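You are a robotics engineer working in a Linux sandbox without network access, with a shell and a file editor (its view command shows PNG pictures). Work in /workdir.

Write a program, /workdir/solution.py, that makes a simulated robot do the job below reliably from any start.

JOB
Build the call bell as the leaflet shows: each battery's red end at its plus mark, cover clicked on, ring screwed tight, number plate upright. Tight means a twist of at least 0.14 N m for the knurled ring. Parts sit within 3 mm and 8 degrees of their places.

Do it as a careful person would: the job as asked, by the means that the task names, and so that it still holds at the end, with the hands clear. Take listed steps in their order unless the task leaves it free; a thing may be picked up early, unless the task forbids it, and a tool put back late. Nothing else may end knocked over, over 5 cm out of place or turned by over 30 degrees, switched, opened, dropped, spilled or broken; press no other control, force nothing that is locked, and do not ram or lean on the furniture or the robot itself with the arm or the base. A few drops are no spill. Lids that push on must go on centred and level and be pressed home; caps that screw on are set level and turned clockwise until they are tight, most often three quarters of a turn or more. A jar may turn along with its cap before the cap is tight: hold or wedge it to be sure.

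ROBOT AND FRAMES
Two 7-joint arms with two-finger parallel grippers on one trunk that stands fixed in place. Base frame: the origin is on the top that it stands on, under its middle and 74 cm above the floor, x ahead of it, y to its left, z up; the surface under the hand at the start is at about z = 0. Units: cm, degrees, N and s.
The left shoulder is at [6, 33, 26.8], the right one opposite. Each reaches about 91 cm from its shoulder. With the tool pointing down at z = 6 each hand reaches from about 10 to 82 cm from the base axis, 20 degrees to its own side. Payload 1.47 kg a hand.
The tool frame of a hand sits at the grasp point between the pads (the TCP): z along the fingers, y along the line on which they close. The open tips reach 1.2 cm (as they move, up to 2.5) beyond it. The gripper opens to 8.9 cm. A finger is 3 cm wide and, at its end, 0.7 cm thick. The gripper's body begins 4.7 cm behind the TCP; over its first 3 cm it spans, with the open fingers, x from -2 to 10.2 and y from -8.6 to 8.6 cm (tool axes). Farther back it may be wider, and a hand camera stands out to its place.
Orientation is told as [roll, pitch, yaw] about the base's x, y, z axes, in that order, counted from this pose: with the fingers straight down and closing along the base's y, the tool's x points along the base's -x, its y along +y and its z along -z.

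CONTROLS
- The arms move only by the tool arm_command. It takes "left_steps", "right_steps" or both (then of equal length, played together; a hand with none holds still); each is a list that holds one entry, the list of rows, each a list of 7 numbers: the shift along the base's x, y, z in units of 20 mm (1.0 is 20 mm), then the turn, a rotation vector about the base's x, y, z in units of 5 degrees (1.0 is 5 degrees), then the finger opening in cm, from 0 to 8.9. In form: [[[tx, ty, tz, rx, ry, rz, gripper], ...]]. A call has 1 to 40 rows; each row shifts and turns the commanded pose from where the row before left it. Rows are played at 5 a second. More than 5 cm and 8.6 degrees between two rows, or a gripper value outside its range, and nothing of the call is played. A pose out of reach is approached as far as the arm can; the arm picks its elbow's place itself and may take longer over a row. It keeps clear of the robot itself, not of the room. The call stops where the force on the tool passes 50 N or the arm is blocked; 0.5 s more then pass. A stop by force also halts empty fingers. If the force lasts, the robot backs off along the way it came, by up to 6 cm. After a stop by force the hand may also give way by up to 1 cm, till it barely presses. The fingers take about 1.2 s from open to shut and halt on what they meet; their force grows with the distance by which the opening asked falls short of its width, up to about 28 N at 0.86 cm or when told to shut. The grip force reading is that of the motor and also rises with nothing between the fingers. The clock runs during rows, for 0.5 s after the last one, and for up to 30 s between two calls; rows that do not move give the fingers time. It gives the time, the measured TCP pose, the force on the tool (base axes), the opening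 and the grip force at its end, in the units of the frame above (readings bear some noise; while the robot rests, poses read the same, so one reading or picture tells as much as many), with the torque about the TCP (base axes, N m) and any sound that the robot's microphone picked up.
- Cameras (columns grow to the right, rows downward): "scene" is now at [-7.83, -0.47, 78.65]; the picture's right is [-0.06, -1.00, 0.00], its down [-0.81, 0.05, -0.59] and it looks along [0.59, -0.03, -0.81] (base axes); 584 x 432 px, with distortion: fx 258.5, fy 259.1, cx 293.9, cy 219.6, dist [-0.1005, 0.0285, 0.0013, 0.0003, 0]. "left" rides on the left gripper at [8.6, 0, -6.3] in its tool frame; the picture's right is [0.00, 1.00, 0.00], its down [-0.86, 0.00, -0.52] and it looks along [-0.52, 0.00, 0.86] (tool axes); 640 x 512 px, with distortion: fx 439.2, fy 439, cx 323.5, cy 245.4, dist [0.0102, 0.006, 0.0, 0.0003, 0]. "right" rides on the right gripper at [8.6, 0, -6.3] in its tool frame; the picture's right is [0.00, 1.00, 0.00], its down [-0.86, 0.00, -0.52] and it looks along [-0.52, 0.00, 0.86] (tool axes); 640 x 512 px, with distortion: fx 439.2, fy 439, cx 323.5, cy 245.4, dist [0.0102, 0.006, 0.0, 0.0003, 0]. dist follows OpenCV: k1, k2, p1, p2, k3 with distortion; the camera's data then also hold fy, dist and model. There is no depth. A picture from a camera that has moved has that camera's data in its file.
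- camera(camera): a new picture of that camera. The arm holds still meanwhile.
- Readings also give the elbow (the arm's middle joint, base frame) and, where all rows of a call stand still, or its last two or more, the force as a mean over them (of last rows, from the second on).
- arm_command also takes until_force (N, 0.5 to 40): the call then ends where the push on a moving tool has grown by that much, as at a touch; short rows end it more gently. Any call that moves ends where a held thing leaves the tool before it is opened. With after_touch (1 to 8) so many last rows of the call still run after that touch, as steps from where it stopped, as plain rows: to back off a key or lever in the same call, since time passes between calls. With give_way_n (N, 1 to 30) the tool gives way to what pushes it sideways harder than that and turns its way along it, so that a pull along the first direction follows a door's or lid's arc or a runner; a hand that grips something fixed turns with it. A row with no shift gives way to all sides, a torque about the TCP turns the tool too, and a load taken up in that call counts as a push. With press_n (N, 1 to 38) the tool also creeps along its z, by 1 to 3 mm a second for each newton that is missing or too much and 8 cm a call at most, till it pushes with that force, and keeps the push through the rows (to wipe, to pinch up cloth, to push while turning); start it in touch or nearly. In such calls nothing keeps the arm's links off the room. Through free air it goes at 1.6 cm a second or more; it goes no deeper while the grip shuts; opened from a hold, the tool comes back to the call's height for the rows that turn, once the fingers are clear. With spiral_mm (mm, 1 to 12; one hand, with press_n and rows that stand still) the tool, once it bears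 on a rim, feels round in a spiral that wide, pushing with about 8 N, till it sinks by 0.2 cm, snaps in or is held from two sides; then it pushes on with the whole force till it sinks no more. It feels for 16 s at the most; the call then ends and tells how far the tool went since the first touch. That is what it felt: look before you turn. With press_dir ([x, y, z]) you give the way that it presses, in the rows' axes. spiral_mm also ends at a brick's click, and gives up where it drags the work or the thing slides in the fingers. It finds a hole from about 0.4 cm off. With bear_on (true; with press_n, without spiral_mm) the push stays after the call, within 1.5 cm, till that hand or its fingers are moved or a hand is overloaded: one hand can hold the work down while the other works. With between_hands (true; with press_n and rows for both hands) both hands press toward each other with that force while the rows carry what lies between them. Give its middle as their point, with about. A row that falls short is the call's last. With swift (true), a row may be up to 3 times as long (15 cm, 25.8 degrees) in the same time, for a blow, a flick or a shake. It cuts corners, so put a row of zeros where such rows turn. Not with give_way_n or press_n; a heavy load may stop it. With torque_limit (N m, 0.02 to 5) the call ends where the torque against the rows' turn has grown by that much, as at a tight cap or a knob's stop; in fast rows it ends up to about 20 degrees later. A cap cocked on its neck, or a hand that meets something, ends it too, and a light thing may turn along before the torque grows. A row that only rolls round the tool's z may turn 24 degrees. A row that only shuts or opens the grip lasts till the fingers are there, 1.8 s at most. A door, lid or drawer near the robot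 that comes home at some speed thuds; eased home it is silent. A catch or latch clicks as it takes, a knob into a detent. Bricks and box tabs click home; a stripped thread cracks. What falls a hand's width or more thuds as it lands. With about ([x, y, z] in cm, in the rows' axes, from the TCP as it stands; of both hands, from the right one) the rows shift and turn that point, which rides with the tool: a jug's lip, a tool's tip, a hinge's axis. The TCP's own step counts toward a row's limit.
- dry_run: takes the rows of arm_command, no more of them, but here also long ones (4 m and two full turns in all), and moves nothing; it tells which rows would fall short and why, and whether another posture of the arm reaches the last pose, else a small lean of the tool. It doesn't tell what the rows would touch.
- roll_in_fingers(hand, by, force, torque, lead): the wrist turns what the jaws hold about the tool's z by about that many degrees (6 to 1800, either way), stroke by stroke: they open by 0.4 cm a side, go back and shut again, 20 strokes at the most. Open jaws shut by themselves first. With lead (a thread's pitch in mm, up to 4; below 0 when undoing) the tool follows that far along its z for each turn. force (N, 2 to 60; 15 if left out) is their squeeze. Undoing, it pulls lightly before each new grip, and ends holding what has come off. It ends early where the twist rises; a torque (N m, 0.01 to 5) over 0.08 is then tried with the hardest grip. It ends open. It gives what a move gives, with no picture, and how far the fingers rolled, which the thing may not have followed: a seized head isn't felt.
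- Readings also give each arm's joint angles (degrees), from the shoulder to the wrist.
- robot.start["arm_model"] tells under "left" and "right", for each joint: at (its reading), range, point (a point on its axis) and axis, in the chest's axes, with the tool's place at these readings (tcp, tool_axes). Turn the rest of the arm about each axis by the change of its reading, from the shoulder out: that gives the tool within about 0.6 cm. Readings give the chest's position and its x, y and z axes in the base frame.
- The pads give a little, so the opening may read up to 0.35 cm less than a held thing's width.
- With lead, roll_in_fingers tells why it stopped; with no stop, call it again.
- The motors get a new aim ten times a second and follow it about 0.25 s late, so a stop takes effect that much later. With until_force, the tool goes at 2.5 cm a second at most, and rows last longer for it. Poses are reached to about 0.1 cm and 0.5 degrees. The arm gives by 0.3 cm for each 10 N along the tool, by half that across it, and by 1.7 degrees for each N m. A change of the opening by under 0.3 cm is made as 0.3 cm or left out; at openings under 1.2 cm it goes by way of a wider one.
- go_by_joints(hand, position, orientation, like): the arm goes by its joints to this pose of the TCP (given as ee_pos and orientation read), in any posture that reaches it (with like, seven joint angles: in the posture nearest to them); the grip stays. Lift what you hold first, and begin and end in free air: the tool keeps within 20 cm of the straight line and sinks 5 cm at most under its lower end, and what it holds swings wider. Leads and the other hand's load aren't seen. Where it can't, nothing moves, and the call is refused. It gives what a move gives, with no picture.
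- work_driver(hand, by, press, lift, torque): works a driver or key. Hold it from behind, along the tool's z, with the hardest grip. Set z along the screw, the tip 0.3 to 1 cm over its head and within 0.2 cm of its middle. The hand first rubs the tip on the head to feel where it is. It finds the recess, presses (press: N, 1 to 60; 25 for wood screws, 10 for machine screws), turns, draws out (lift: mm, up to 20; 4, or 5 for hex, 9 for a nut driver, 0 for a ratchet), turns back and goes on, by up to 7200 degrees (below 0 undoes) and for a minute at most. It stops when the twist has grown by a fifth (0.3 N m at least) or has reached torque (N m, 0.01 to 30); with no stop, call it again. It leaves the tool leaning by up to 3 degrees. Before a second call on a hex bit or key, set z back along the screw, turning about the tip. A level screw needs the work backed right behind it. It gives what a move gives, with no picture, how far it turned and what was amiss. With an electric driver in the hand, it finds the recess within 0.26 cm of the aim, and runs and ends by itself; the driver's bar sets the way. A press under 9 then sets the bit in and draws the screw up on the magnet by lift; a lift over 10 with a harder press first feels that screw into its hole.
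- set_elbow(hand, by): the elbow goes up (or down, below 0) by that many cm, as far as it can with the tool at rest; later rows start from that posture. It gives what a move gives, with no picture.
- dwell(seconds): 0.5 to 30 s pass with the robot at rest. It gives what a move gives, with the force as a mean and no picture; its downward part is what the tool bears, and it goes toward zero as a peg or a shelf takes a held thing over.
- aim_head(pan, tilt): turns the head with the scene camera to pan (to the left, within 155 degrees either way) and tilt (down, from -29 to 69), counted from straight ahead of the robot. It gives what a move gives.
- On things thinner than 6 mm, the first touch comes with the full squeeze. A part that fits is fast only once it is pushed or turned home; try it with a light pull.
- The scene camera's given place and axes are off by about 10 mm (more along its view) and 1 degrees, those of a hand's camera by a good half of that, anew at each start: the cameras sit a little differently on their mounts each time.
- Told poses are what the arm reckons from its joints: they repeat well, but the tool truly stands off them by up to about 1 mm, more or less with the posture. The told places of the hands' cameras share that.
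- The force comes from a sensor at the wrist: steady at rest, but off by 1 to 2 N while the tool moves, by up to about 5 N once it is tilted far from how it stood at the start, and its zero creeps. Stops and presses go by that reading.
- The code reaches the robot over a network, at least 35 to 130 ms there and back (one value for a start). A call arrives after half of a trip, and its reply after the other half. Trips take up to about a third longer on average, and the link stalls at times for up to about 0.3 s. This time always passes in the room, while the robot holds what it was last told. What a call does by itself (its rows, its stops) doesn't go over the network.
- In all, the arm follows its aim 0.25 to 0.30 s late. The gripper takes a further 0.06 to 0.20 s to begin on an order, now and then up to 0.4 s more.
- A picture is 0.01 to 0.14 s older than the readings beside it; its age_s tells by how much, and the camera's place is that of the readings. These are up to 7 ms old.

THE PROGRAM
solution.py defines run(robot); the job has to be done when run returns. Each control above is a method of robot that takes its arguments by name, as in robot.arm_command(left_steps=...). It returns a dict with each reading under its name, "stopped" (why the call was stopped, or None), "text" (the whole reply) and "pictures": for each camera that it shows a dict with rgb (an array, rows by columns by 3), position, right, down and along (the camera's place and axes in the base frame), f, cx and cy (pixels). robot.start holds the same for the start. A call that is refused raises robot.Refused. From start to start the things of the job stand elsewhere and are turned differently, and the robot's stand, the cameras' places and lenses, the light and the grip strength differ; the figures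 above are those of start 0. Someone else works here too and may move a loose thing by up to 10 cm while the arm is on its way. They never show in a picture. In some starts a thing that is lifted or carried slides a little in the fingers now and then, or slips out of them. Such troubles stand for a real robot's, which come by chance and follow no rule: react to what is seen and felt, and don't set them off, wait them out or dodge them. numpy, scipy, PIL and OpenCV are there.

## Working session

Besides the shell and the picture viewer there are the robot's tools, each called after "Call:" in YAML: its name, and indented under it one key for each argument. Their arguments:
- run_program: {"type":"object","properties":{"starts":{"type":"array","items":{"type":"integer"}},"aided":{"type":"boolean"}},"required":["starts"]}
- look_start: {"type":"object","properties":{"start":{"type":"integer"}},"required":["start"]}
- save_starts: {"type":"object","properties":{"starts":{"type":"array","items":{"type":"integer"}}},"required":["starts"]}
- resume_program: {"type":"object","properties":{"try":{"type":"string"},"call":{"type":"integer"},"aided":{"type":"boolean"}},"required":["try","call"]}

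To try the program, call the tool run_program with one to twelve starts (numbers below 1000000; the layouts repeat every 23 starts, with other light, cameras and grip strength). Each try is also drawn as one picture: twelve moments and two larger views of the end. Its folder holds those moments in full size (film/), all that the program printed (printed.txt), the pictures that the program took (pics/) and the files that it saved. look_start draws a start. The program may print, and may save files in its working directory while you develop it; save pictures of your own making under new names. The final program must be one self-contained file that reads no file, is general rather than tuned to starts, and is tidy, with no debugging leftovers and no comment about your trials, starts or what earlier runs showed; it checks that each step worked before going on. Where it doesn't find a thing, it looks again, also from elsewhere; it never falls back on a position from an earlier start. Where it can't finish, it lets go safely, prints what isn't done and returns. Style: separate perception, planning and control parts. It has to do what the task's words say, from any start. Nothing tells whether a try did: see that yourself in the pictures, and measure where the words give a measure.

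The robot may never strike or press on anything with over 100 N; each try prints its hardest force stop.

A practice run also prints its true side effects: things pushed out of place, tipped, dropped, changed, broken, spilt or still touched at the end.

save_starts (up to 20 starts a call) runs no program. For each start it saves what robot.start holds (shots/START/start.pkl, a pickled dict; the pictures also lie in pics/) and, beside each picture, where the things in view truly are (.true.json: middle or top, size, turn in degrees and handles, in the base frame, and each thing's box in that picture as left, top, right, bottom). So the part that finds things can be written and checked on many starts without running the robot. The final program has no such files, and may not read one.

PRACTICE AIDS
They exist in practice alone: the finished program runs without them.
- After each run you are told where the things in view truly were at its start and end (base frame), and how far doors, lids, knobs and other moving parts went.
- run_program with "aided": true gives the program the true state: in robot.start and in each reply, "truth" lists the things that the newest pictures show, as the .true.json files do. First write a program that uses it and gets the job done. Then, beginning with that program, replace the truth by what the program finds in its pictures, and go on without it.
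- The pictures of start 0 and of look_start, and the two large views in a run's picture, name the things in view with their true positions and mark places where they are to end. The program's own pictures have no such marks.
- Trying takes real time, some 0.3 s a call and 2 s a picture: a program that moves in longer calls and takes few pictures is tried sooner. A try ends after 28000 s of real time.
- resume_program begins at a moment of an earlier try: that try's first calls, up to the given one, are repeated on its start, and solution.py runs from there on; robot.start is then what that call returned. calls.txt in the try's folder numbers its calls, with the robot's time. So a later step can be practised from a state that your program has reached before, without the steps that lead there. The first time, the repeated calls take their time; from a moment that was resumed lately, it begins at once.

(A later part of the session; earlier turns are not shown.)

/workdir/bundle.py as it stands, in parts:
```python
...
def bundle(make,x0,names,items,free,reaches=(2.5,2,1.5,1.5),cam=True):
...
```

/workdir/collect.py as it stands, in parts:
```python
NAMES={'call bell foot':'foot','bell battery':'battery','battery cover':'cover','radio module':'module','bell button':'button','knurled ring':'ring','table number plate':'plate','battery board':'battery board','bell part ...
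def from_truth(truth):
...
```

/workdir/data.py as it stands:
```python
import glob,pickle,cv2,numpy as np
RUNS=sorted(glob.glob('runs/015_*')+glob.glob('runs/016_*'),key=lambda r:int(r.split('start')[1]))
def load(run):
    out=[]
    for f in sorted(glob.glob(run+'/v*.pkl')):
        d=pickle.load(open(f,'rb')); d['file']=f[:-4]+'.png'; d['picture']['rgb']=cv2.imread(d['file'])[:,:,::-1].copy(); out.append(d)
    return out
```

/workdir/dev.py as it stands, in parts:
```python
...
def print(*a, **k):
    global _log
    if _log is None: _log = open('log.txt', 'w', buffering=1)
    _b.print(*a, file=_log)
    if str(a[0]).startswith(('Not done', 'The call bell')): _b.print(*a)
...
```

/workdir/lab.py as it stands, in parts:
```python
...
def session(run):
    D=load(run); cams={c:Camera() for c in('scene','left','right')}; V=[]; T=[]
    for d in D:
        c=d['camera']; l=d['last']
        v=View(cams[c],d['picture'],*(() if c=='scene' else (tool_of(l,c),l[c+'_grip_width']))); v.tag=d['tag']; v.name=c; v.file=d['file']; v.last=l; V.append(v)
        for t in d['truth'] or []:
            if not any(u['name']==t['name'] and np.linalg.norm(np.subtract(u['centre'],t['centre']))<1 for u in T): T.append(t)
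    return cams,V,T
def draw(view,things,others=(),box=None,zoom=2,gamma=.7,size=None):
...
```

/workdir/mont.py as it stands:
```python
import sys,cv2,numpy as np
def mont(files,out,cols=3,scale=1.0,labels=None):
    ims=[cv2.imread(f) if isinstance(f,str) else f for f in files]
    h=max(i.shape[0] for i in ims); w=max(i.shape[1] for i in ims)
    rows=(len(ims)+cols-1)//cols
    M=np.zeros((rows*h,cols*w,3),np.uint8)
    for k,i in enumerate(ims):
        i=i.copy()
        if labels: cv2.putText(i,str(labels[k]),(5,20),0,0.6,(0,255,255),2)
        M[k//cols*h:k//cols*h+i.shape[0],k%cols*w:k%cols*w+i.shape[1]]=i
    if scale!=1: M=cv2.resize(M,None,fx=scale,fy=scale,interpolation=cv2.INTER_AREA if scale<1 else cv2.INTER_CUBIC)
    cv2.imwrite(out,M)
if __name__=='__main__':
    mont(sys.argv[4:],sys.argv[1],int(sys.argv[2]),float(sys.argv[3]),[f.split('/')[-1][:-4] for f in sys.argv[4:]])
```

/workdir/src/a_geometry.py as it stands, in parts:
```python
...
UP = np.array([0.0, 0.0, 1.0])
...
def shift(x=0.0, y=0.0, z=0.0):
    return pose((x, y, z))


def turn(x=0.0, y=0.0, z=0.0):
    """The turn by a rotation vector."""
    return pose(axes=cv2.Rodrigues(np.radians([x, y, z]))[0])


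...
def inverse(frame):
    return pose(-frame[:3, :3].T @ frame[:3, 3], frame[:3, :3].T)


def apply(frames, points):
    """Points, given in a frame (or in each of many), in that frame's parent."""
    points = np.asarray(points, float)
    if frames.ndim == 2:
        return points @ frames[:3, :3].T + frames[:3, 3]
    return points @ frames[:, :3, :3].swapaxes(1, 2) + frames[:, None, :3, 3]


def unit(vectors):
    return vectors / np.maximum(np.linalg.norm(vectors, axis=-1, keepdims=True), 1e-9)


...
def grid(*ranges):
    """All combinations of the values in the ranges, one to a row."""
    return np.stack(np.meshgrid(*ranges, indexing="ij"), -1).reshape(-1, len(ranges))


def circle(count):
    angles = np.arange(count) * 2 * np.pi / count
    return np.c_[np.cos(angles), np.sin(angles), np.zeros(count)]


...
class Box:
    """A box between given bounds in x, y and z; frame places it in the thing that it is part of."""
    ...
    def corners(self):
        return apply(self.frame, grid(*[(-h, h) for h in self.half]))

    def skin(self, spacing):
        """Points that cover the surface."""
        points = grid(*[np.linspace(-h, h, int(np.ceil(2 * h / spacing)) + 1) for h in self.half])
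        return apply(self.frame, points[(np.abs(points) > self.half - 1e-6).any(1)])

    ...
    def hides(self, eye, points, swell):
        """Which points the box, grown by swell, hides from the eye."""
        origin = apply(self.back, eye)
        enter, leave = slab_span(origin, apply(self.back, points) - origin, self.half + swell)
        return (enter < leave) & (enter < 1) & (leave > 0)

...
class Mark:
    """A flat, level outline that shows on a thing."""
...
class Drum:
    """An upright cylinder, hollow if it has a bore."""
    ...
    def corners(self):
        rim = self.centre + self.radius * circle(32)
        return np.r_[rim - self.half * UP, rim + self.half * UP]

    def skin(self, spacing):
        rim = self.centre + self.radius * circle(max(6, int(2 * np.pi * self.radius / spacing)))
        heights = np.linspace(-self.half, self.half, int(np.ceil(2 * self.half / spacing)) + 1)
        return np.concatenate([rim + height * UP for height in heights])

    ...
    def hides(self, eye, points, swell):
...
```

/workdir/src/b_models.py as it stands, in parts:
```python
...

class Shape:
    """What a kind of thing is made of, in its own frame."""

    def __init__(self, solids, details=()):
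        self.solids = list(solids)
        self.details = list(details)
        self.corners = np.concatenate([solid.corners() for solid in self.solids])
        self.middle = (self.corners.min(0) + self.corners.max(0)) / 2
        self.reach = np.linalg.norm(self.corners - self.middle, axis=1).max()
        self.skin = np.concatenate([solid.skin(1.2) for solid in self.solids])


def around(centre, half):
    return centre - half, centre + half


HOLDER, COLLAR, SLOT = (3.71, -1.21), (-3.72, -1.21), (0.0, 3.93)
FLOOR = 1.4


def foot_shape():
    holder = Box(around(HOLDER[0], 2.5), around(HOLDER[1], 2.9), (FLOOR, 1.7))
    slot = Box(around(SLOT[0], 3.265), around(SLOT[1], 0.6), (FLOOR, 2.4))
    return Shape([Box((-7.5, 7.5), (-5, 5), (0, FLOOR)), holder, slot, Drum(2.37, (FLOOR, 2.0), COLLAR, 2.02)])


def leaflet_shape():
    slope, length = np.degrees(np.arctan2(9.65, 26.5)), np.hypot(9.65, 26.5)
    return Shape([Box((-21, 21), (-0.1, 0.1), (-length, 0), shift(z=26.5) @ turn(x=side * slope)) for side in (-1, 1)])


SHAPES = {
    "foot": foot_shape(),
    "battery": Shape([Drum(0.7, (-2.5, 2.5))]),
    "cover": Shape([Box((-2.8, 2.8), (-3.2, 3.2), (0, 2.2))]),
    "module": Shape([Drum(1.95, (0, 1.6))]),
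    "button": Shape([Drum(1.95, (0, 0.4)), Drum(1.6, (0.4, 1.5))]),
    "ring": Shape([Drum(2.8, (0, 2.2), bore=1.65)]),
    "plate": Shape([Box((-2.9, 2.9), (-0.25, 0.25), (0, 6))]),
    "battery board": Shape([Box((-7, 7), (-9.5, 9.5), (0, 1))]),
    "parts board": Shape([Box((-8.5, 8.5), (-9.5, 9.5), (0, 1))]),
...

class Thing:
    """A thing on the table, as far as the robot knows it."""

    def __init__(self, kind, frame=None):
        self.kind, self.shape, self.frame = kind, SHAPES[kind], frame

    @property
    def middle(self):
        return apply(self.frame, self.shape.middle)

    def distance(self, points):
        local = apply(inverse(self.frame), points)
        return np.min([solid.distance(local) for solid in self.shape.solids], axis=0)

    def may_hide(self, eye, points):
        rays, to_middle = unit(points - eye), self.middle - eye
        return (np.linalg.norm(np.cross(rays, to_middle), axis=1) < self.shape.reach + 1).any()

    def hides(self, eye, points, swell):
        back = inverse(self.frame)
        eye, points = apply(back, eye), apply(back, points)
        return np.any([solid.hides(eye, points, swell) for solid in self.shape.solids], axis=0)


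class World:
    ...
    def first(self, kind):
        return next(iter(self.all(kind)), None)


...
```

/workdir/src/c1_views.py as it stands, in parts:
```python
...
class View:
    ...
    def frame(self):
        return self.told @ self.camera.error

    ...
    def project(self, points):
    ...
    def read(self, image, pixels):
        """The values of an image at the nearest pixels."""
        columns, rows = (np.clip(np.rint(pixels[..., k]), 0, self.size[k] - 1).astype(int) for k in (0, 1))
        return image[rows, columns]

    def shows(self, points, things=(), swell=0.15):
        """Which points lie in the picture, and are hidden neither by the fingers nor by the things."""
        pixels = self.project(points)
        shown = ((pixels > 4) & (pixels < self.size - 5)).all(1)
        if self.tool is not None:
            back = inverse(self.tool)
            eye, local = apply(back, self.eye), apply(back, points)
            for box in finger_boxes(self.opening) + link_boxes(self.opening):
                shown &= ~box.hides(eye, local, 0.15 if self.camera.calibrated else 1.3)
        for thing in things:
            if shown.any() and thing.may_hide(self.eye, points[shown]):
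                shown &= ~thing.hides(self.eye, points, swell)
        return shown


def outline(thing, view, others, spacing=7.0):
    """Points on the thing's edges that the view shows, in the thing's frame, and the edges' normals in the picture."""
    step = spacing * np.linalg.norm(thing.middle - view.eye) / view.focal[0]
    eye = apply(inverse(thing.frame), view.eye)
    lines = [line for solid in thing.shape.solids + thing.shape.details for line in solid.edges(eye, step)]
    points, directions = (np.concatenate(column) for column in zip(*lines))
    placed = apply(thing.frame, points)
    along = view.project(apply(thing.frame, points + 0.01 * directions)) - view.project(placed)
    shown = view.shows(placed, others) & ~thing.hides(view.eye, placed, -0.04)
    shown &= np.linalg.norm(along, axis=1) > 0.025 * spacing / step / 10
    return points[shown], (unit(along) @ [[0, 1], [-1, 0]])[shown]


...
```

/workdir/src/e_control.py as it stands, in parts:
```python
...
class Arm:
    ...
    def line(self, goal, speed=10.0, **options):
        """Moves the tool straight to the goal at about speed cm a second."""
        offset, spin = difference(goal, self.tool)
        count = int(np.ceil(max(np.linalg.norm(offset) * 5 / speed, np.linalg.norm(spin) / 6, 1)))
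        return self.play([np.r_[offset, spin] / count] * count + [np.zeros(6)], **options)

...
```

```bash
cd /workdir && python3 - <<'EOF'
s=open('src/b_models.py').read()
a=s.index('HOLDER, COLLAR, SLOT ='); b=s.index('def leaflet_shape')
s=s[:a]+'''HOLDER, COLLAR, SLOT = (3.7, -1.2), (-3.7, -1.2), (0.0, 3.9)
FLOOR = 1.4


def foot_shape():
    base = Box(around(0, 7.46), around(0, 4.97), (0.22, 1.3))
    holder = Box(around(HOLDER[0], 2.46), around(HOLDER[1], 2.86), (FLOOR, 1.66))
    slot = Box(around(SLOT[0], 3.25), around(SLOT[1], 0.6), (FLOOR, 2.35))
    mouth = Mark(around(SLOT[0], 2.96), around(SLOT[1], 0.3), 2.35)
    return Shape([base, holder, slot, Drum(2.36, (FLOOR, 1.96), COLLAR, 2.02)], [mouth])


'''+s[b:]
open('src/b_models.py','w').write(s)
EOF
cat > t.py <<'EOF'
from bundle import *
cal=pickle.load(open('cal.pkl','rb'))
M={'battery':(dict(r=.7,z0=-2.5,z1=1.0),lambda p:Shape([Drum(p['r'],(p['z0'],p['z1'])),Drum(p['r'],(p['z1'],-p['z0']))])),
'cover':(dict(a=2.8,b=3.2,h=2.2,z0=0),lambda p:Shape([Box(around(0,p['a']),around(0,p['b']),(p['z0'],p['h']))])),
'module':(dict(r=1.95,h=1.6,z0=0,pr=.3,ph=2.1),lambda p:Shape([Drum(p['r'],(p['z0'],p['h'])),Drum(p['pr'],(p['h'],p['ph']))])),
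'button':(dict(r=1.95,h=.3,z0=0,pr=1.6,ph=1.5),lambda p:Shape([Drum(p['r'],(p['z0'],p['h'])),Drum(p['pr'],(p['h'],p['ph']))])),
'ring':(dict(r=2.75,h=2.2,z0=0,b=1.68),lambda p:Shape([Drum(p['r'],(p['z0'],p['h']),bore=p['b'])])),
'plate':(dict(a=2.9,b=.25,h=6),lambda p:Shape([Box(around(0,p['a']),around(0,p['b']),(1.1,p['h']))])),
'parts board':(dict(a=8.5,b=9.5,h=1,z0=0,sy=7.5,sa=3.2,sb=.55,sh=2),lambda p:Shape([Box(around(0,p['a']),around(0,p['b']),(p['z0'],p['h'])),Box(around(0,p['sa']),around(p['sy'],p['sb']),(1,p['sh']))])),
'battery board':(dict(a=7,b=9.5,h=1,z0=0),lambda p:Shape([Box(around(0,p['a']),around(0,p['b']),(p['z0'],p['h']))]))}
items={k:[] for k in M}; tr={}
for r in RUNS:
    cams,V,T=session(r); w=from_truth(T); cams['left'].error,f=cal[r,'left']; cams['left'].calibrated=True
    TT=[t for t in T if t['name'] in NAMES]
    for t,tt in zip(w.things,TT):
        if t.kind in M and (tt['tilt']==0 or t.kind=='battery' and tt['centre'][2]==.7):
            vs=[v for v in V if v.name=='left' and v.tag!='survey' and np.linalg.norm(v.eye-t.middle)<(30 if 'board' in t.kind else 25) and v.shows(t.middle[None])[0]]
            if len(vs)>=2:
                if t.kind!='battery': t.frame[2,3]=round(t.frame[2,3])
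                items[t.kind].append((t,vs[:4],[o for o in w.things if o is not t and o.kind!='leaflet'])); tr[t]=t.frame.copy()
    for v in V: v.rgb=v.rgb if any(v in it[1] for k in M for it in items[k]) else None
ims=[]
for k,(d,mk) in M.items():
    free=[.3,.3,.001,.001,.001,2 if k not in('module','button','ring') else .001]
    print(k,len(items[k]),end=' '); x=bundle(lambda x:mk(dict(zip(d,x))),list(d.values()),list(d),items[k],free,(5,4,3,2,1.5,1.5),cam=False)
    D=np.array([apply(inverse(tr[t]),t.frame[:3,3]) for t,_,_ in items[k]]); print('   offs',D.mean(0),D.std(0))
    t,vs,o=items[k][2]; ims.append(draw(vs[0],[t],o))
mont(ims,'v/a.png',4)
EOF
python3 t.py
```

```text
battery 21 median 0.367 {'r': 0.671, 'z0': -2.437, 'z1': 0.835}
   offs [ 0.   -0.   -0.02] [0.06 0.   0.06]
cover 9 median 0.356 {'a': 2.779, 'b': 3.18, 'h': 2.147, 'z0': -0.017}
   offs [-0.03 -0.03 -0.  ] [0.05 0.04 0.  ]
module 6 median 0.395 {'r': 1.956, 'h': 1.601, 'z0': 0.113, 'pr': 0.287, 'ph': 1.992}
   offs [-0.01 -0.04 -0.  ] [0.05 0.05 0.  ]
button 7 median 0.554 {'r': 1.98, 'h': 0.121, 'z0': 0.17, 'pr': 1.552, 'ph': 1.432}
   offs [ 0.01 -0.02 -0.  ] [0.11 0.04 0.  ]
ring 11 median 0.413 {'r': 2.807, 'h': 2.174, 'z0': 0.052, 'b': 1.65}
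   offs [ 0.04  0.01 -0.  ] [0.08 0.09 0.  ]
plate 12 median 0.501 {'a': 2.882, 'b': 0.239, 'h': 5.982}
   offs [ 0.05  0.01 -0.  ] [0.07 0.08 0.  ]
parts board 12 median 0.489 {'a': 8.452, 'b': 9.457, 'h': 0.959, 'z0': -0.1, 'sy': 7.509, 'sa': 3.233, 'sb': 0.578, 'sh': 1.971}
   offs [ 0.04  0.01 -0.  ] [0.09 0.07 0.  ]
battery board 10 median 0.415 {'a': 6.961, 'b': 9.469, 'h': 0.96, 'z0': -0.055}
   offs [ 0.02 -0.01 -0.  ] [0.06 0.06 0.  ]
```

View /workdir/v/a.png

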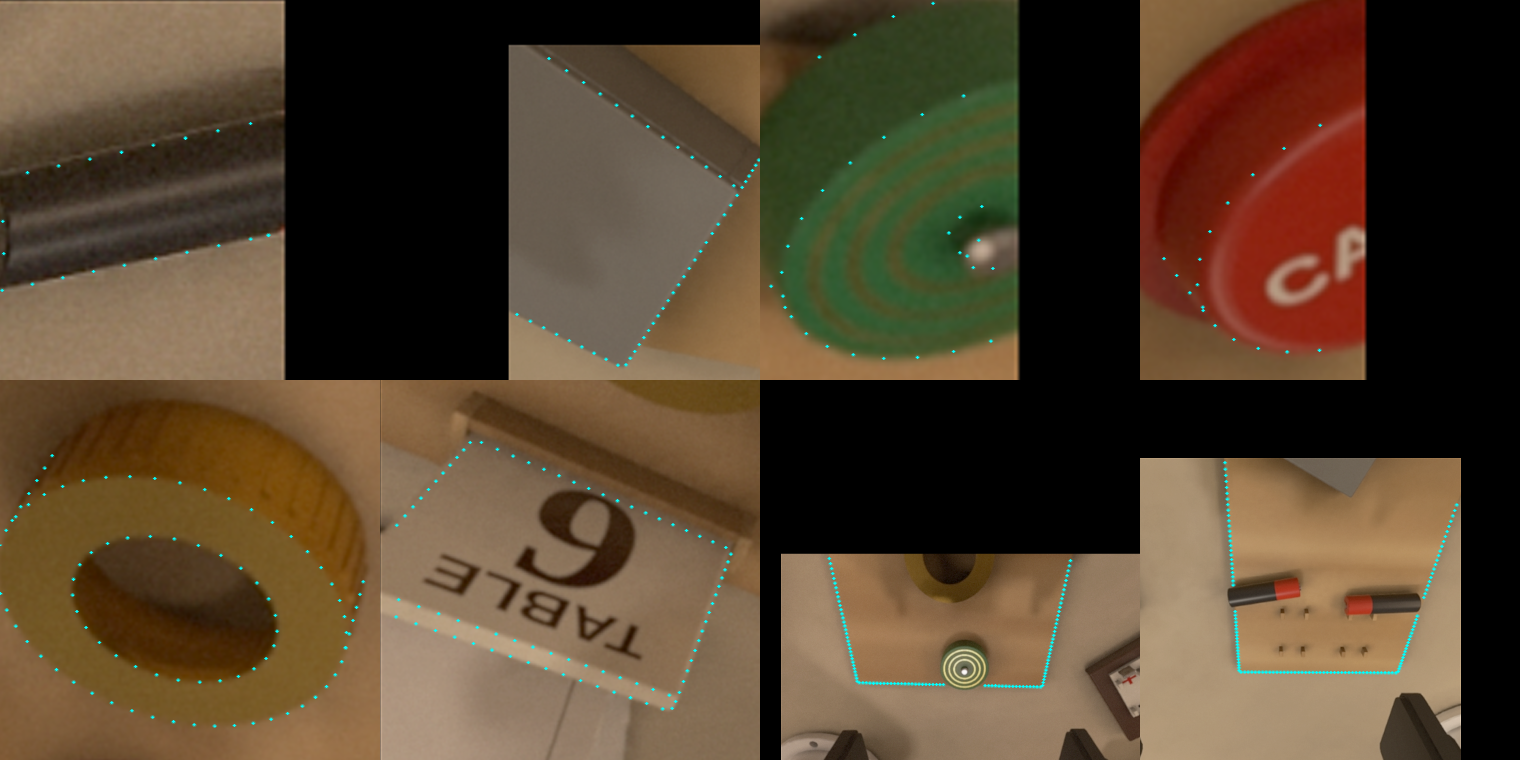

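```bash
cd /workdir && python3 - <<'EOF'
s=open('src/c1_views.py').read()
s=s.replace("def shows(self, points, things=(), swell=0.15):","def shows(self, points, things=()):")
s=s.replace('''        for thing in things:
            if shown.any() and thing.may_hide(self.eye, points[shown]):
                shown &= ~thing.hides(self.eye, points, swell)
''','''        nearer = points + 0.3 * unit(self.eye - points)
        for thing in things:
            if shown.any() and thing.may_hide(self.eye, points[shown]):
                shown &= ~thing.hides(self.eye, nearer, 1.0 if thing.kind == "leaflet" else 0.05)
''')
open('src/c1_views.py','w').write(s)
s=open('t.py').read()
s=s.replace("t,vs,o=items[k][2]; ims.append(draw(vs[0],[t],o))","t,vs,o=items[k][3]; ims.append(draw([v for v in vs if v.tag==k or 'board' in k][0],[t],o))")
s+='''
t,vs,o=items['battery board'][4]; S=40; R=[]
for t,vs,o in [items['battery board'][i] for i in (3,6)]:
    v=min(vs,key=lambda v:np.linalg.norm(v.project(apply(t.frame,[0,-4,1]))-[320,220]))
    xs,ys=np.meshgrid(np.arange(-8,8,1/S),np.arange(10,-10,-1/S)); uv=v.project(apply(t.frame,np.stack([xs,ys,0*xs+1.0],-1))).astype(np.float32)
    im=cv2.remap(cv2.imread(v.file),uv,None,cv2.INTER_CUBIC)
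    for x in range(-8,9): cv2.line(im,((x+8)*S,0),((x+8)*S,2000),(0,255,0),1); cv2.putText(im,str(x),((x+8)*S,12),0,.5,(255,255,255))
    for y in range(-10,11): cv2.line(im,(0,(10-y)*S),(2000,(10-y)*S),(0,255,0),1); cv2.putText(im,str(y),(0,(10-y)*S),0,.5,(255,255,255))
    R.append(im)
mont(R,'v/b.png',2)
'''
open('t.py','w').write(s)
EOF
python3 t.py
```

```text
battery 21 median 0.369 {'r': 0.672, 'z0': -2.436, 'z1': 0.833}
   offs [ 0.   -0.   -0.02] [0.06 0.   0.06]
cover 9 median 0.368 {'a': 2.782, 'b': 3.182, 'h': 2.147, 'z0': -0.002}
   offs [-0.03 -0.03 -0.  ] [0.05 0.04 0.  ]
module 6 median 0.394 {'r': 1.956, 'h': 1.601, 'z0': 0.091, 'pr': 0.286, 'ph': 1.991}
   offs [-0.01 -0.04  0.  ] [0.05 0.04 0.  ]
button 7 median 0.584 {'r': 1.99, 'h': 0.119, 'z0': 0.054, 'pr': 1.548, 'ph': 1.427}
   offs [ 0.02 -0.03 -0.  ] [0.11 0.05 0.  ]
ring 11 median 0.411 {'r': 2.807, 'h': 2.176, 'z0': 0.03, 'b': 1.65}
   offs [ 0.04  0.01 -0.  ] [0.09 0.09 0.  ]Traceback (most recent call last):
  File "/workdir/t.py", line 27, in <module>
    t,vs,o=items[k][3]; ims.append(draw([v for v in vs if v.tag==k or 'board' in k][0],[t],o))
                                        ~~~~~~~~~~~~~~~~~~~~~~~~~~~~~~~~~~~~~~~~~~~^^^
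IndexError: list index out of range
```

View /workdir/v/b.png

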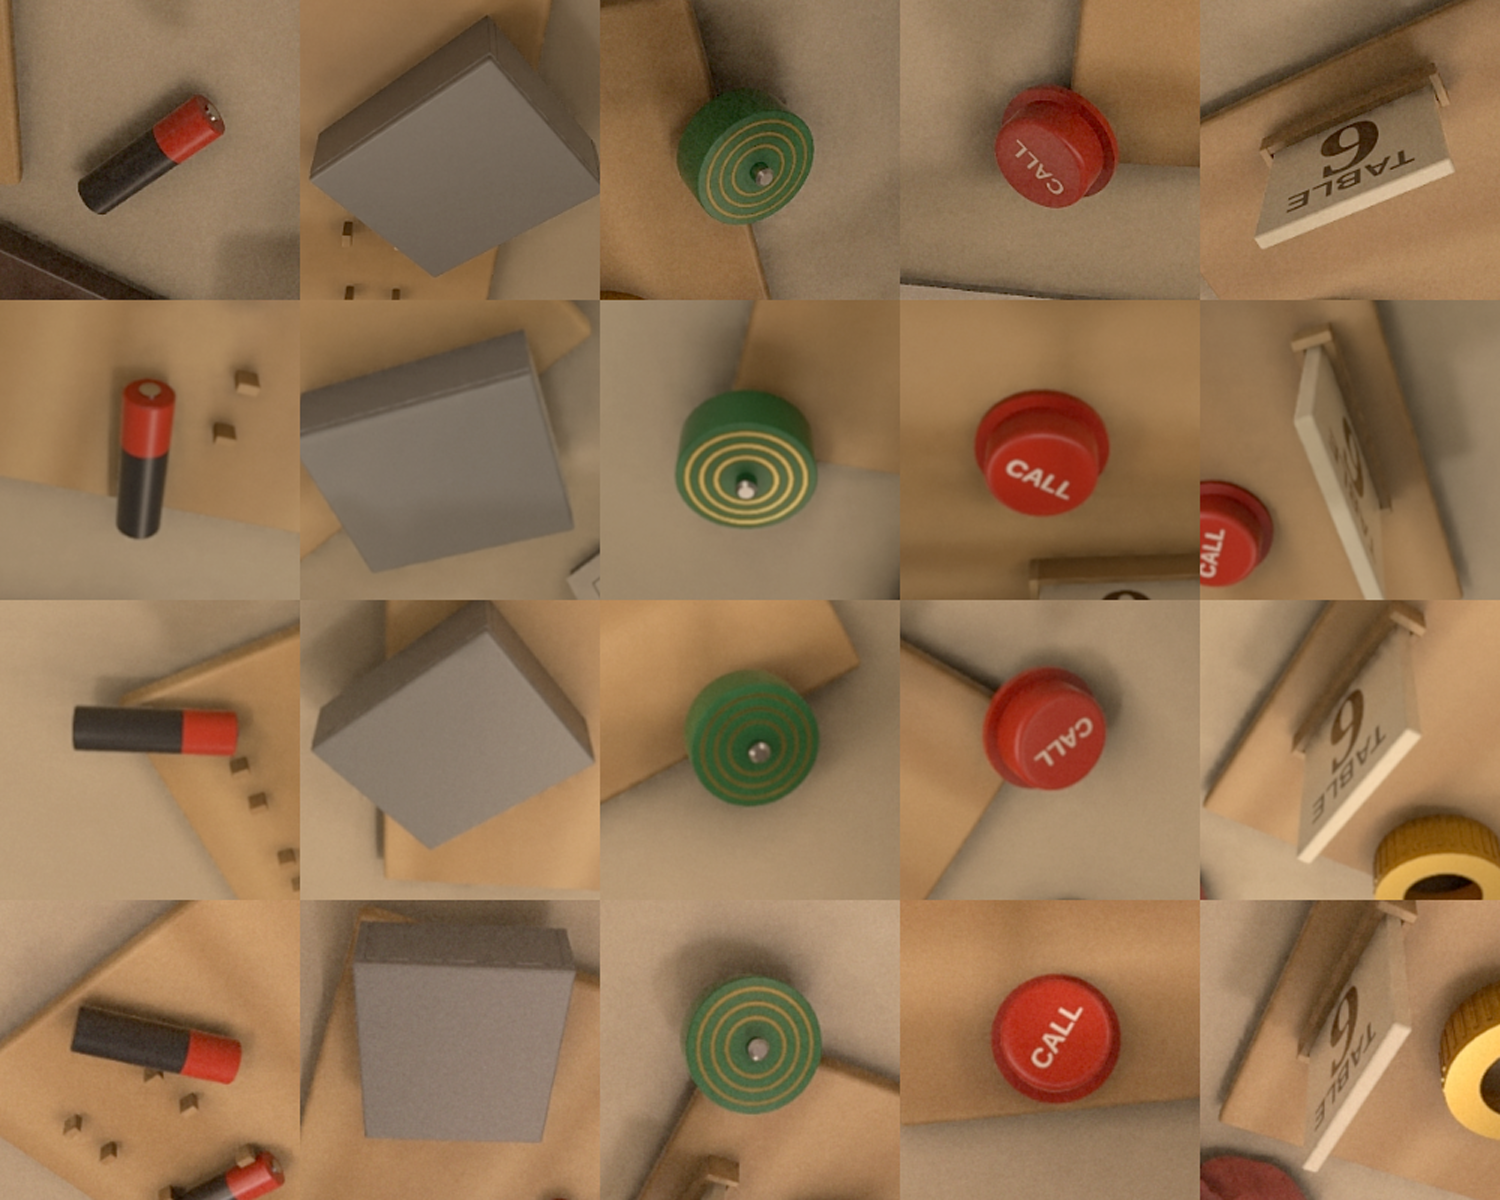

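```bash
cd /workdir && python3 - <<'EOF'
s=open('t.py').read()
s=s.replace("for k,(d,mk) in M.items():","for k,(d,mk) in M.items():\n    if k not in('button','battery board'): continue")
s=s.replace("t,vs,o=items[k][3]; ims.append(draw([v for v in vs if v.tag==k or 'board' in k][0],[t],o))","if k=='button': ims=[draw(v,[t],o) for t,vs,o in items[k] for v in vs if v.tag==k][:8]")
s=s.replace("mont(R,'v/b.png',2)","mont([cv2.imread('v/a.png')[:380],np.hstack([r[320:] for r in R])],'v/b.png',1)")
open('t.py','w').write(s)
EOF
python3 t.py && echo ok
```

```text
button 7 median 0.584 {'r': 1.99, 'h': 0.119, 'z0': 0.054, 'pr': 1.548, 'ph': 1.427}
   offs [ 0.02 -0.03 -0.  ] [0.11 0.05 0.  ]
battery board 10 median 0.419 {'a': 6.961, 'b': 9.469, 'h': 0.96, 'z0': -0.053}
   offs [ 0.02 -0.01 -0.  ] [0.06 0.06 0.  ]
ok
```

View /workdir/v/b.png

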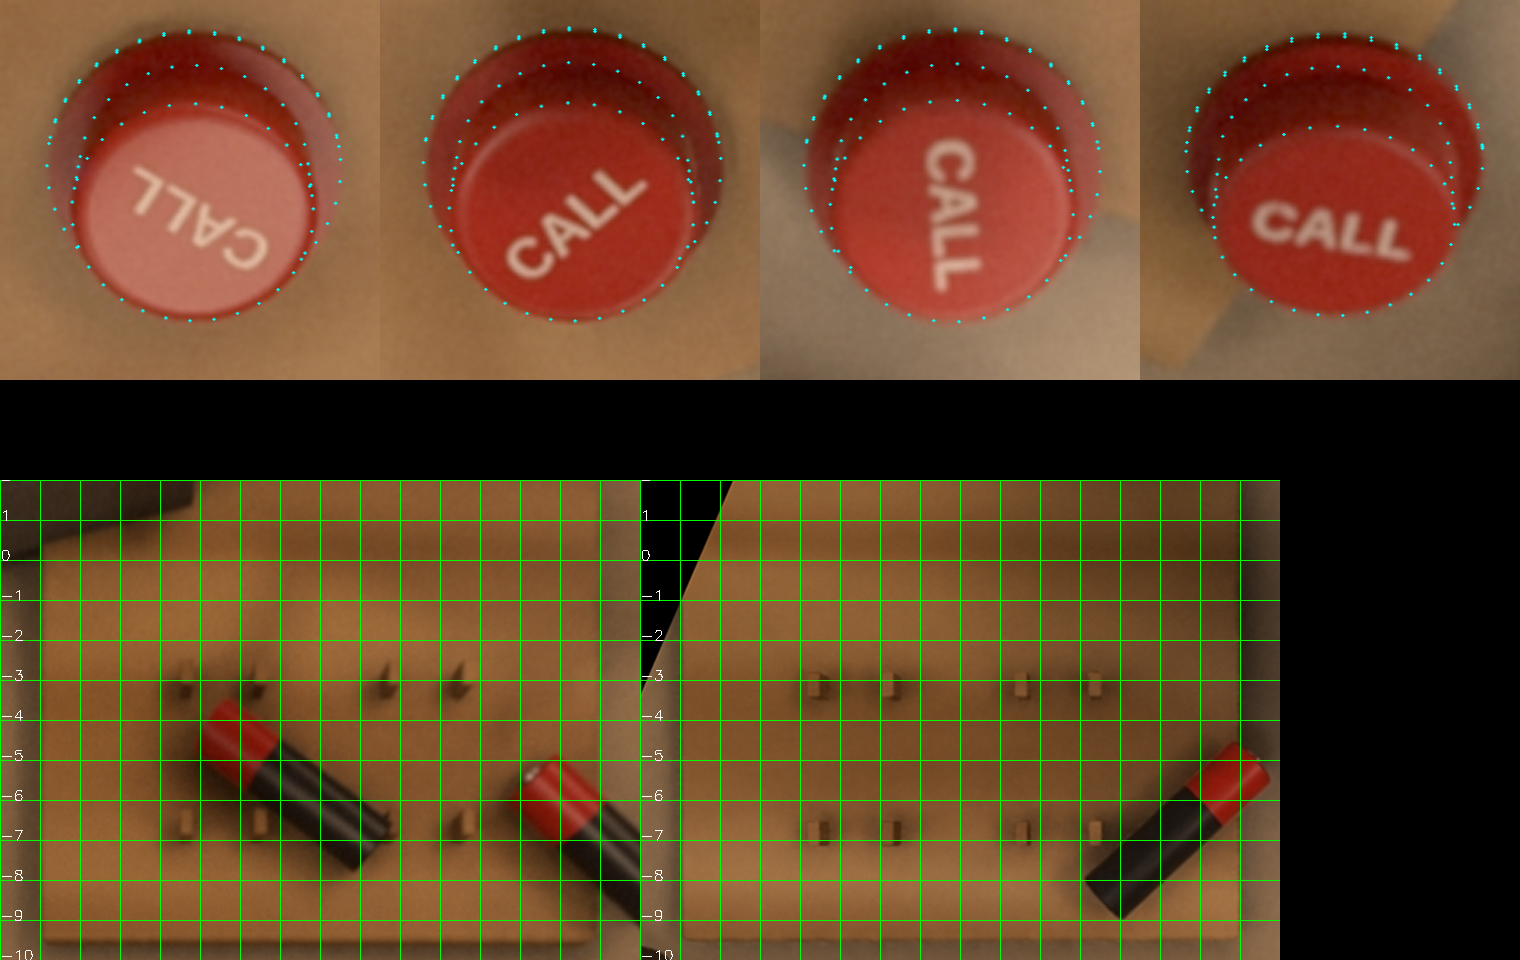

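```bash
cd /workdir && python3 - <<'EOF'
s=open('src/b_models.py').read()
a=s.index('class Shape:'); b=s.index('class Thing:')
s=s[:a]+'''class Shape:
    """What a kind of thing is made of, in its own frame.

    solids show their edges, marks are outlines on them, studs only stand in the way;
    paint gives points that look like each colour from above and from the sides.
    """

    def __init__(self, solids, paint, marks=(), studs=(), soft=False):
        self.solids, self.marks, self.studs = list(solids), list(marks), list(studs)
        self.paint = {colour: np.array(points, float) for colour, points in paint.items()}
        self.soft = soft
        self.corners = np.concatenate([solid.corners() for solid in self.solids])
        self.middle = (self.corners.min(0) + self.corners.max(0)) / 2
        self.reach = np.linalg.norm(self.corners - self.middle, axis=1).max()
        self.skin = np.concatenate([solid.skin(1.2) for solid in self.solids])


def around(centre, half):
    return centre - half, centre + half


def rings(*circles):
    return np.concatenate([radius * circle(12) + height * UP for radius, height in circles])


def spread_over(half_x, half_y, heights, count=5):
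    return grid(np.linspace(-half_x, half_x, count), np.linspace(-half_y, half_y, count), heights)


HOLDER, COLLAR, SLOT = (3.7, -1.2), (-3.7, -1.2), (0.0, 3.9)
FLOOR = 1.4
BAYS = (HOLDER[0] - 1.35, HOLDER[0] + 1.35)


def posts(bays, y, zs):
    """The eight posts that keep two batteries from rolling."""
    return [Box(around(bay + dx, 0.15), around(y + dy, 0.3), zs) for bay, dx, dy in grid(bays, (-0.9, 0.9), (-1.8, 1.8))]


def foot_shape():
    base = Box(around(0, 7.46), around(0, 4.97), (0.22, 1.3))
    holder = Box(around(HOLDER[0], 2.46), around(HOLDER[1], 2.86), (FLOOR, 1.66))
    slot = Box(around(SLOT[0], 3.25), around(SLOT[1], 0.6), (FLOOR, 2.35))
    mouth = Mark(around(SLOT[0], 2.96), around(SLOT[1], 0.3), 2.35)
    top = spread_over(6.7, 4.2, [1.3], 7)
    paint = {"dark": top[holder.distance(top) > 1.0], "white": spread_over(1.9, 0.8, [1.7], 4) + (*HOLDER, 0)}
    return Shape([base, holder, slot, Drum(2.36, (FLOOR, 1.96), COLLAR, 2.02)], paint, [mouth],
                 posts(BAYS, HOLDER[1], (1.7, 2.4)))


def leaflet_shape():
    slope, length = np.degrees(np.arctan2(9.65, 26.5)), np.hypot(9.65, 26.5)
    sheets = [Box((-21, 21), (-0.05, 0.05), (-length, 0), shift(z=26.5) @ turn(x=side * slope)) for side in (-1, 1)]
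    face = grid(np.linspace(-19.5, 19.5, 9), [0], np.linspace(-12.5, 12.5, 6))
    return Shape(sheets, {"print": np.concatenate([apply(sheet.frame, face) for sheet in sheets])})


SHAPES = {
    "foot": foot_shape(),
    "battery": Shape([Drum(0.68, (-2.44, 0.83)), Drum(0.68, (0.83, 2.44))],
                     {"dark": rings((0.35, -2), (0.35, -1), (0.35, 0.1)), "red": rings((0.35, 1.4), (0.35, 2))}),
    "cover": Shape([Box(around(0, 2.78), around(0, 3.18), (0, 2.15))], {"grey": spread_over(2.4, 2.8, [0.4, 1.9], 4)}),
    "module": Shape([Drum(1.95, (0.08, 1.6)), Drum(0.29, (1.6, 2.0))], {"green": rings((1.65, 0.35), (1.65, 1.3), (1, 1))}),
    "button": Shape([Drum(1.96, (0.03, 0.18)), Drum(1.56, (0.18, 1.44))], {"red": rings((1.7, 0.1), (1.3, 1.2), (1, 0.5))},
                    soft=True),
    "ring": Shape([Drum(2.8, (0.03, 2.18), bore=1.65)], {"brass": rings((2.5, 0.4), (2.5, 1.9), (2.05, 2.15))}),
    "plate": Shape([Box(around(0, 2.88), around(0, 0.24), (0, 5.98))], {"cream": spread_over(2.5, 0, [1.6, 3.5, 5.5, 5.9])}),
    "battery board": Shape([Box(around(0, 6.96), around(0, 9.47), (0, 0.96))], {"wood": spread_over(6.2, 8.7, [1], 7)},
                           studs=posts((-2.5, 2.5), -5, (1, 1.7))),
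    "parts board": Shape([Box(around(0, 8.46), around(0, 9.46), (0, 0.96)), Box(around(0, 3.23), around(7.5, 0.58), (1, 1.97))],
                         {"wood": spread_over(7.7, 8.7, [1], 7)}),
    "leaflet": leaflet_shape(),
}


'''+s[b:]
s=s.replace("return np.min([solid.distance(local) for solid in self.shape.solids], axis=0)","return np.min([solid.distance(local) for solid in self.shape.solids + self.shape.studs], axis=0)")
s=s.replace("return np.any([solid.hides(eye, points, swell) for solid in self.shape.solids], axis=0)","return np.any([solid.hides(eye, points, swell) for solid in self.shape.solids + self.shape.studs], axis=0)")
open('src/b_models.py','w').write(s)
s=open('src/c1_views.py').read()
s=s.replace("thing.shape.solids + thing.shape.details","thing.shape.solids + thing.shape.marks")
s=s.replace('''    shown &= np.linalg.norm(along, axis=1) > 0.025 * spacing / step / 10
''','''    shown &= np.linalg.norm(along, axis=1) > 0.0025 * spacing / step
    if thing.shape.soft:
        across = 0.06 * unit(np.cross(points - eye, directions))
        beside = [thing.hides(view.eye, apply(thing.frame, 2 * (points + side * across) - eye), 0) for side in (-1, 1)]
        shown &= ~(beside[0] & beside[1])
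''')
open('src/c1_views.py','w').write(s)
EOF
cat > t.py <<'EOF'
from lab import *
cal=pickle.load(open('cal.pkl','rb')); S={}
def feat(rgb,ref):
    l=np.log((rgb/ref*120+6)/126); return np.stack([l[...,1]*.4+l[...,0]*.6,l[...,0]-l[...,1],l[...,2]-l[...,1]],-1)
for n,r in enumerate(RUNS):
    cams,V,T=session(r); w=from_truth(T); cams['left'].error,f=cal[r,'left']; cams['left'].calibrated=True; w.first('foot').frame=f
    V=[v for v in V if v.name=='left']
    G=grid(np.arange(12,80,1.),np.arange(-5,35,1.),[0])
    G=G[np.min([t.distance(G) for t in w.things],0)>1]; G=G[w.cloth.query(G)[0]>7] if w.cloth else G; G=G[np.hypot(G[:,0]-6,G[:,1]-33)>14]
    ref=np.median(np.concatenate([v.read(v.rgb,v.project(G[v.shows(G,w.things)])) for v in V if v.tag=='survey']),0); print(r[-8:],ref)
    TT=[t for t in T if t['name'] in NAMES]
    for v in V:
        add=lambda c,P:S.setdefault(c,[]).append(np.c_[feat(v.read(v.rgb,v.project(P)),ref),np.full(len(P),n)])
        g=G[::9]; add('table',g[v.shows(g,w.things)])
        for t,tt in zip(w.things,TT):
            if tt['tilt'] and t.kind!='battery' or np.linalg.norm(t.middle-v.eye)>60: continue
            for c,P in t.shape.paint.items():
                P=apply(t.frame,P); add(c+(' batt' if t.kind=='battery' and c=='dark' else ''),P[v.shows(P,[o for o in w.things if o is not t])])
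        if w.cloth and v.tag=='survey': P=w.cloth.data.mean(0)+grid(np.arange(-4,5),np.arange(-4,5),[0]); add('cloth',P[v.shows(P,w.things)])
S={k:np.concatenate(v) for k,v in S.items()}; pickle.dump(S,open('colours.pkl','wb'))
ims=[]
for k,X in S.items():
    im=np.zeros((250,500,3),np.uint8)
    for o,(i,j,ri,rj) in enumerate([(1,2,(-1,2),(-2,1)),(1,0,(-1,2),(-2.5,1))]):
        H=np.histogram2d(X[:,j],X[:,i],250,[rj,ri])[0][::-1]; H=cv2.GaussianBlur(H,(0,0),1); im[:,o*250:o*250+250]=cv2.applyColorMap((255*(H/H.max())**.35).astype(np.uint8),cv2.COLORMAP_INFERNO)
        for g in np.arange(-2,2.1,.5):
            x=int((g-ri[0])/(ri[1]-ri[0])*250); y=int((rj[1]-g)/(rj[1]-rj[0])*250); c=(0,160,0) if g==0 else (60,60,60)
            if 0<=x<250: cv2.line(im,(o*250+x,0),(o*250+x,250),c)
            cv2.line(im,(o*250,y),(o*250+250,y),c)
    ims.append(im); print(k,len(X),*[np.percentile(X[:,i],[5,50,95]) for i in range(3)])
mont(ims,'v/a.png',3,1,list(S))
EOF
python3 t.py
```

```text
6_start1 [143.55 105.83  69.91]
6_start2 [123.94  95.1   65.49]
5_start5 [121.89  93.51  66.51]
5_start7 [136.68 104.21  71.91]
6_start9 [134.84 108.14  76.11]
_start12 [137.12 102.64  68.99]
_start13 [167.83 131.29  90.6 ]
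_start14 [143.51 110.62  79.86]
_start18 [153.17 120.88  87.15]
_start22 [161.8  123.87  88.36]
_start24 [143.08 108.26  77.07]
_start27 [172.03 147.24 108.58]
table 13871 [-0.24 -0.02  0.11] [-0.01  0.    0.03] [-0.04  0.    0.02]
dark batt 6555 [-1.68 -1.21 -0.45] [-0.07  0.03  1.06] [-0.3   0.05  0.17]
red 6821 [-1.4  -0.56 -0.12] [0.02 1.06 1.4 ] [-0.54 -0.14  0.13]
cloth 1006 [-1.15 -0.64 -0.38] [0.5  0.67 0.74] [-0.12 -0.    0.07]
dark 4478 [-1.9  -0.99 -0.49] [0.   0.15 0.36] [-0.24  0.01  0.13]
white 2087 [0.02 0.19 0.34] [-0.08 -0.07 -0.04] [0.07 0.11 0.14]
grey 2126 [-0.99 -0.42 -0.22] [-0.08 -0.06  0.04] [-0.01  0.14  0.17]
wood 7986 [-0.57 -0.11  0.06] [0.11 0.14 0.19] [-0.31 -0.21 -0.13]
print 2490 [-1.19  0.    0.23] [-0.07 -0.04  0.13] [-0.04  0.09  0.13]
cream 10035 [-0.42  0.03  0.35] [-0.06  0.    0.1 ] [-0.13 -0.    0.08]
brass 3801 [-1.02 -0.35  0.56] [-0.1   0.15  0.42] [-1.45 -0.71 -0.28]
green 2148 [-1.34 -0.68  0.01] [-0.71 -0.38 -0.1 ] [-0.62 -0.35 -0.11]
```

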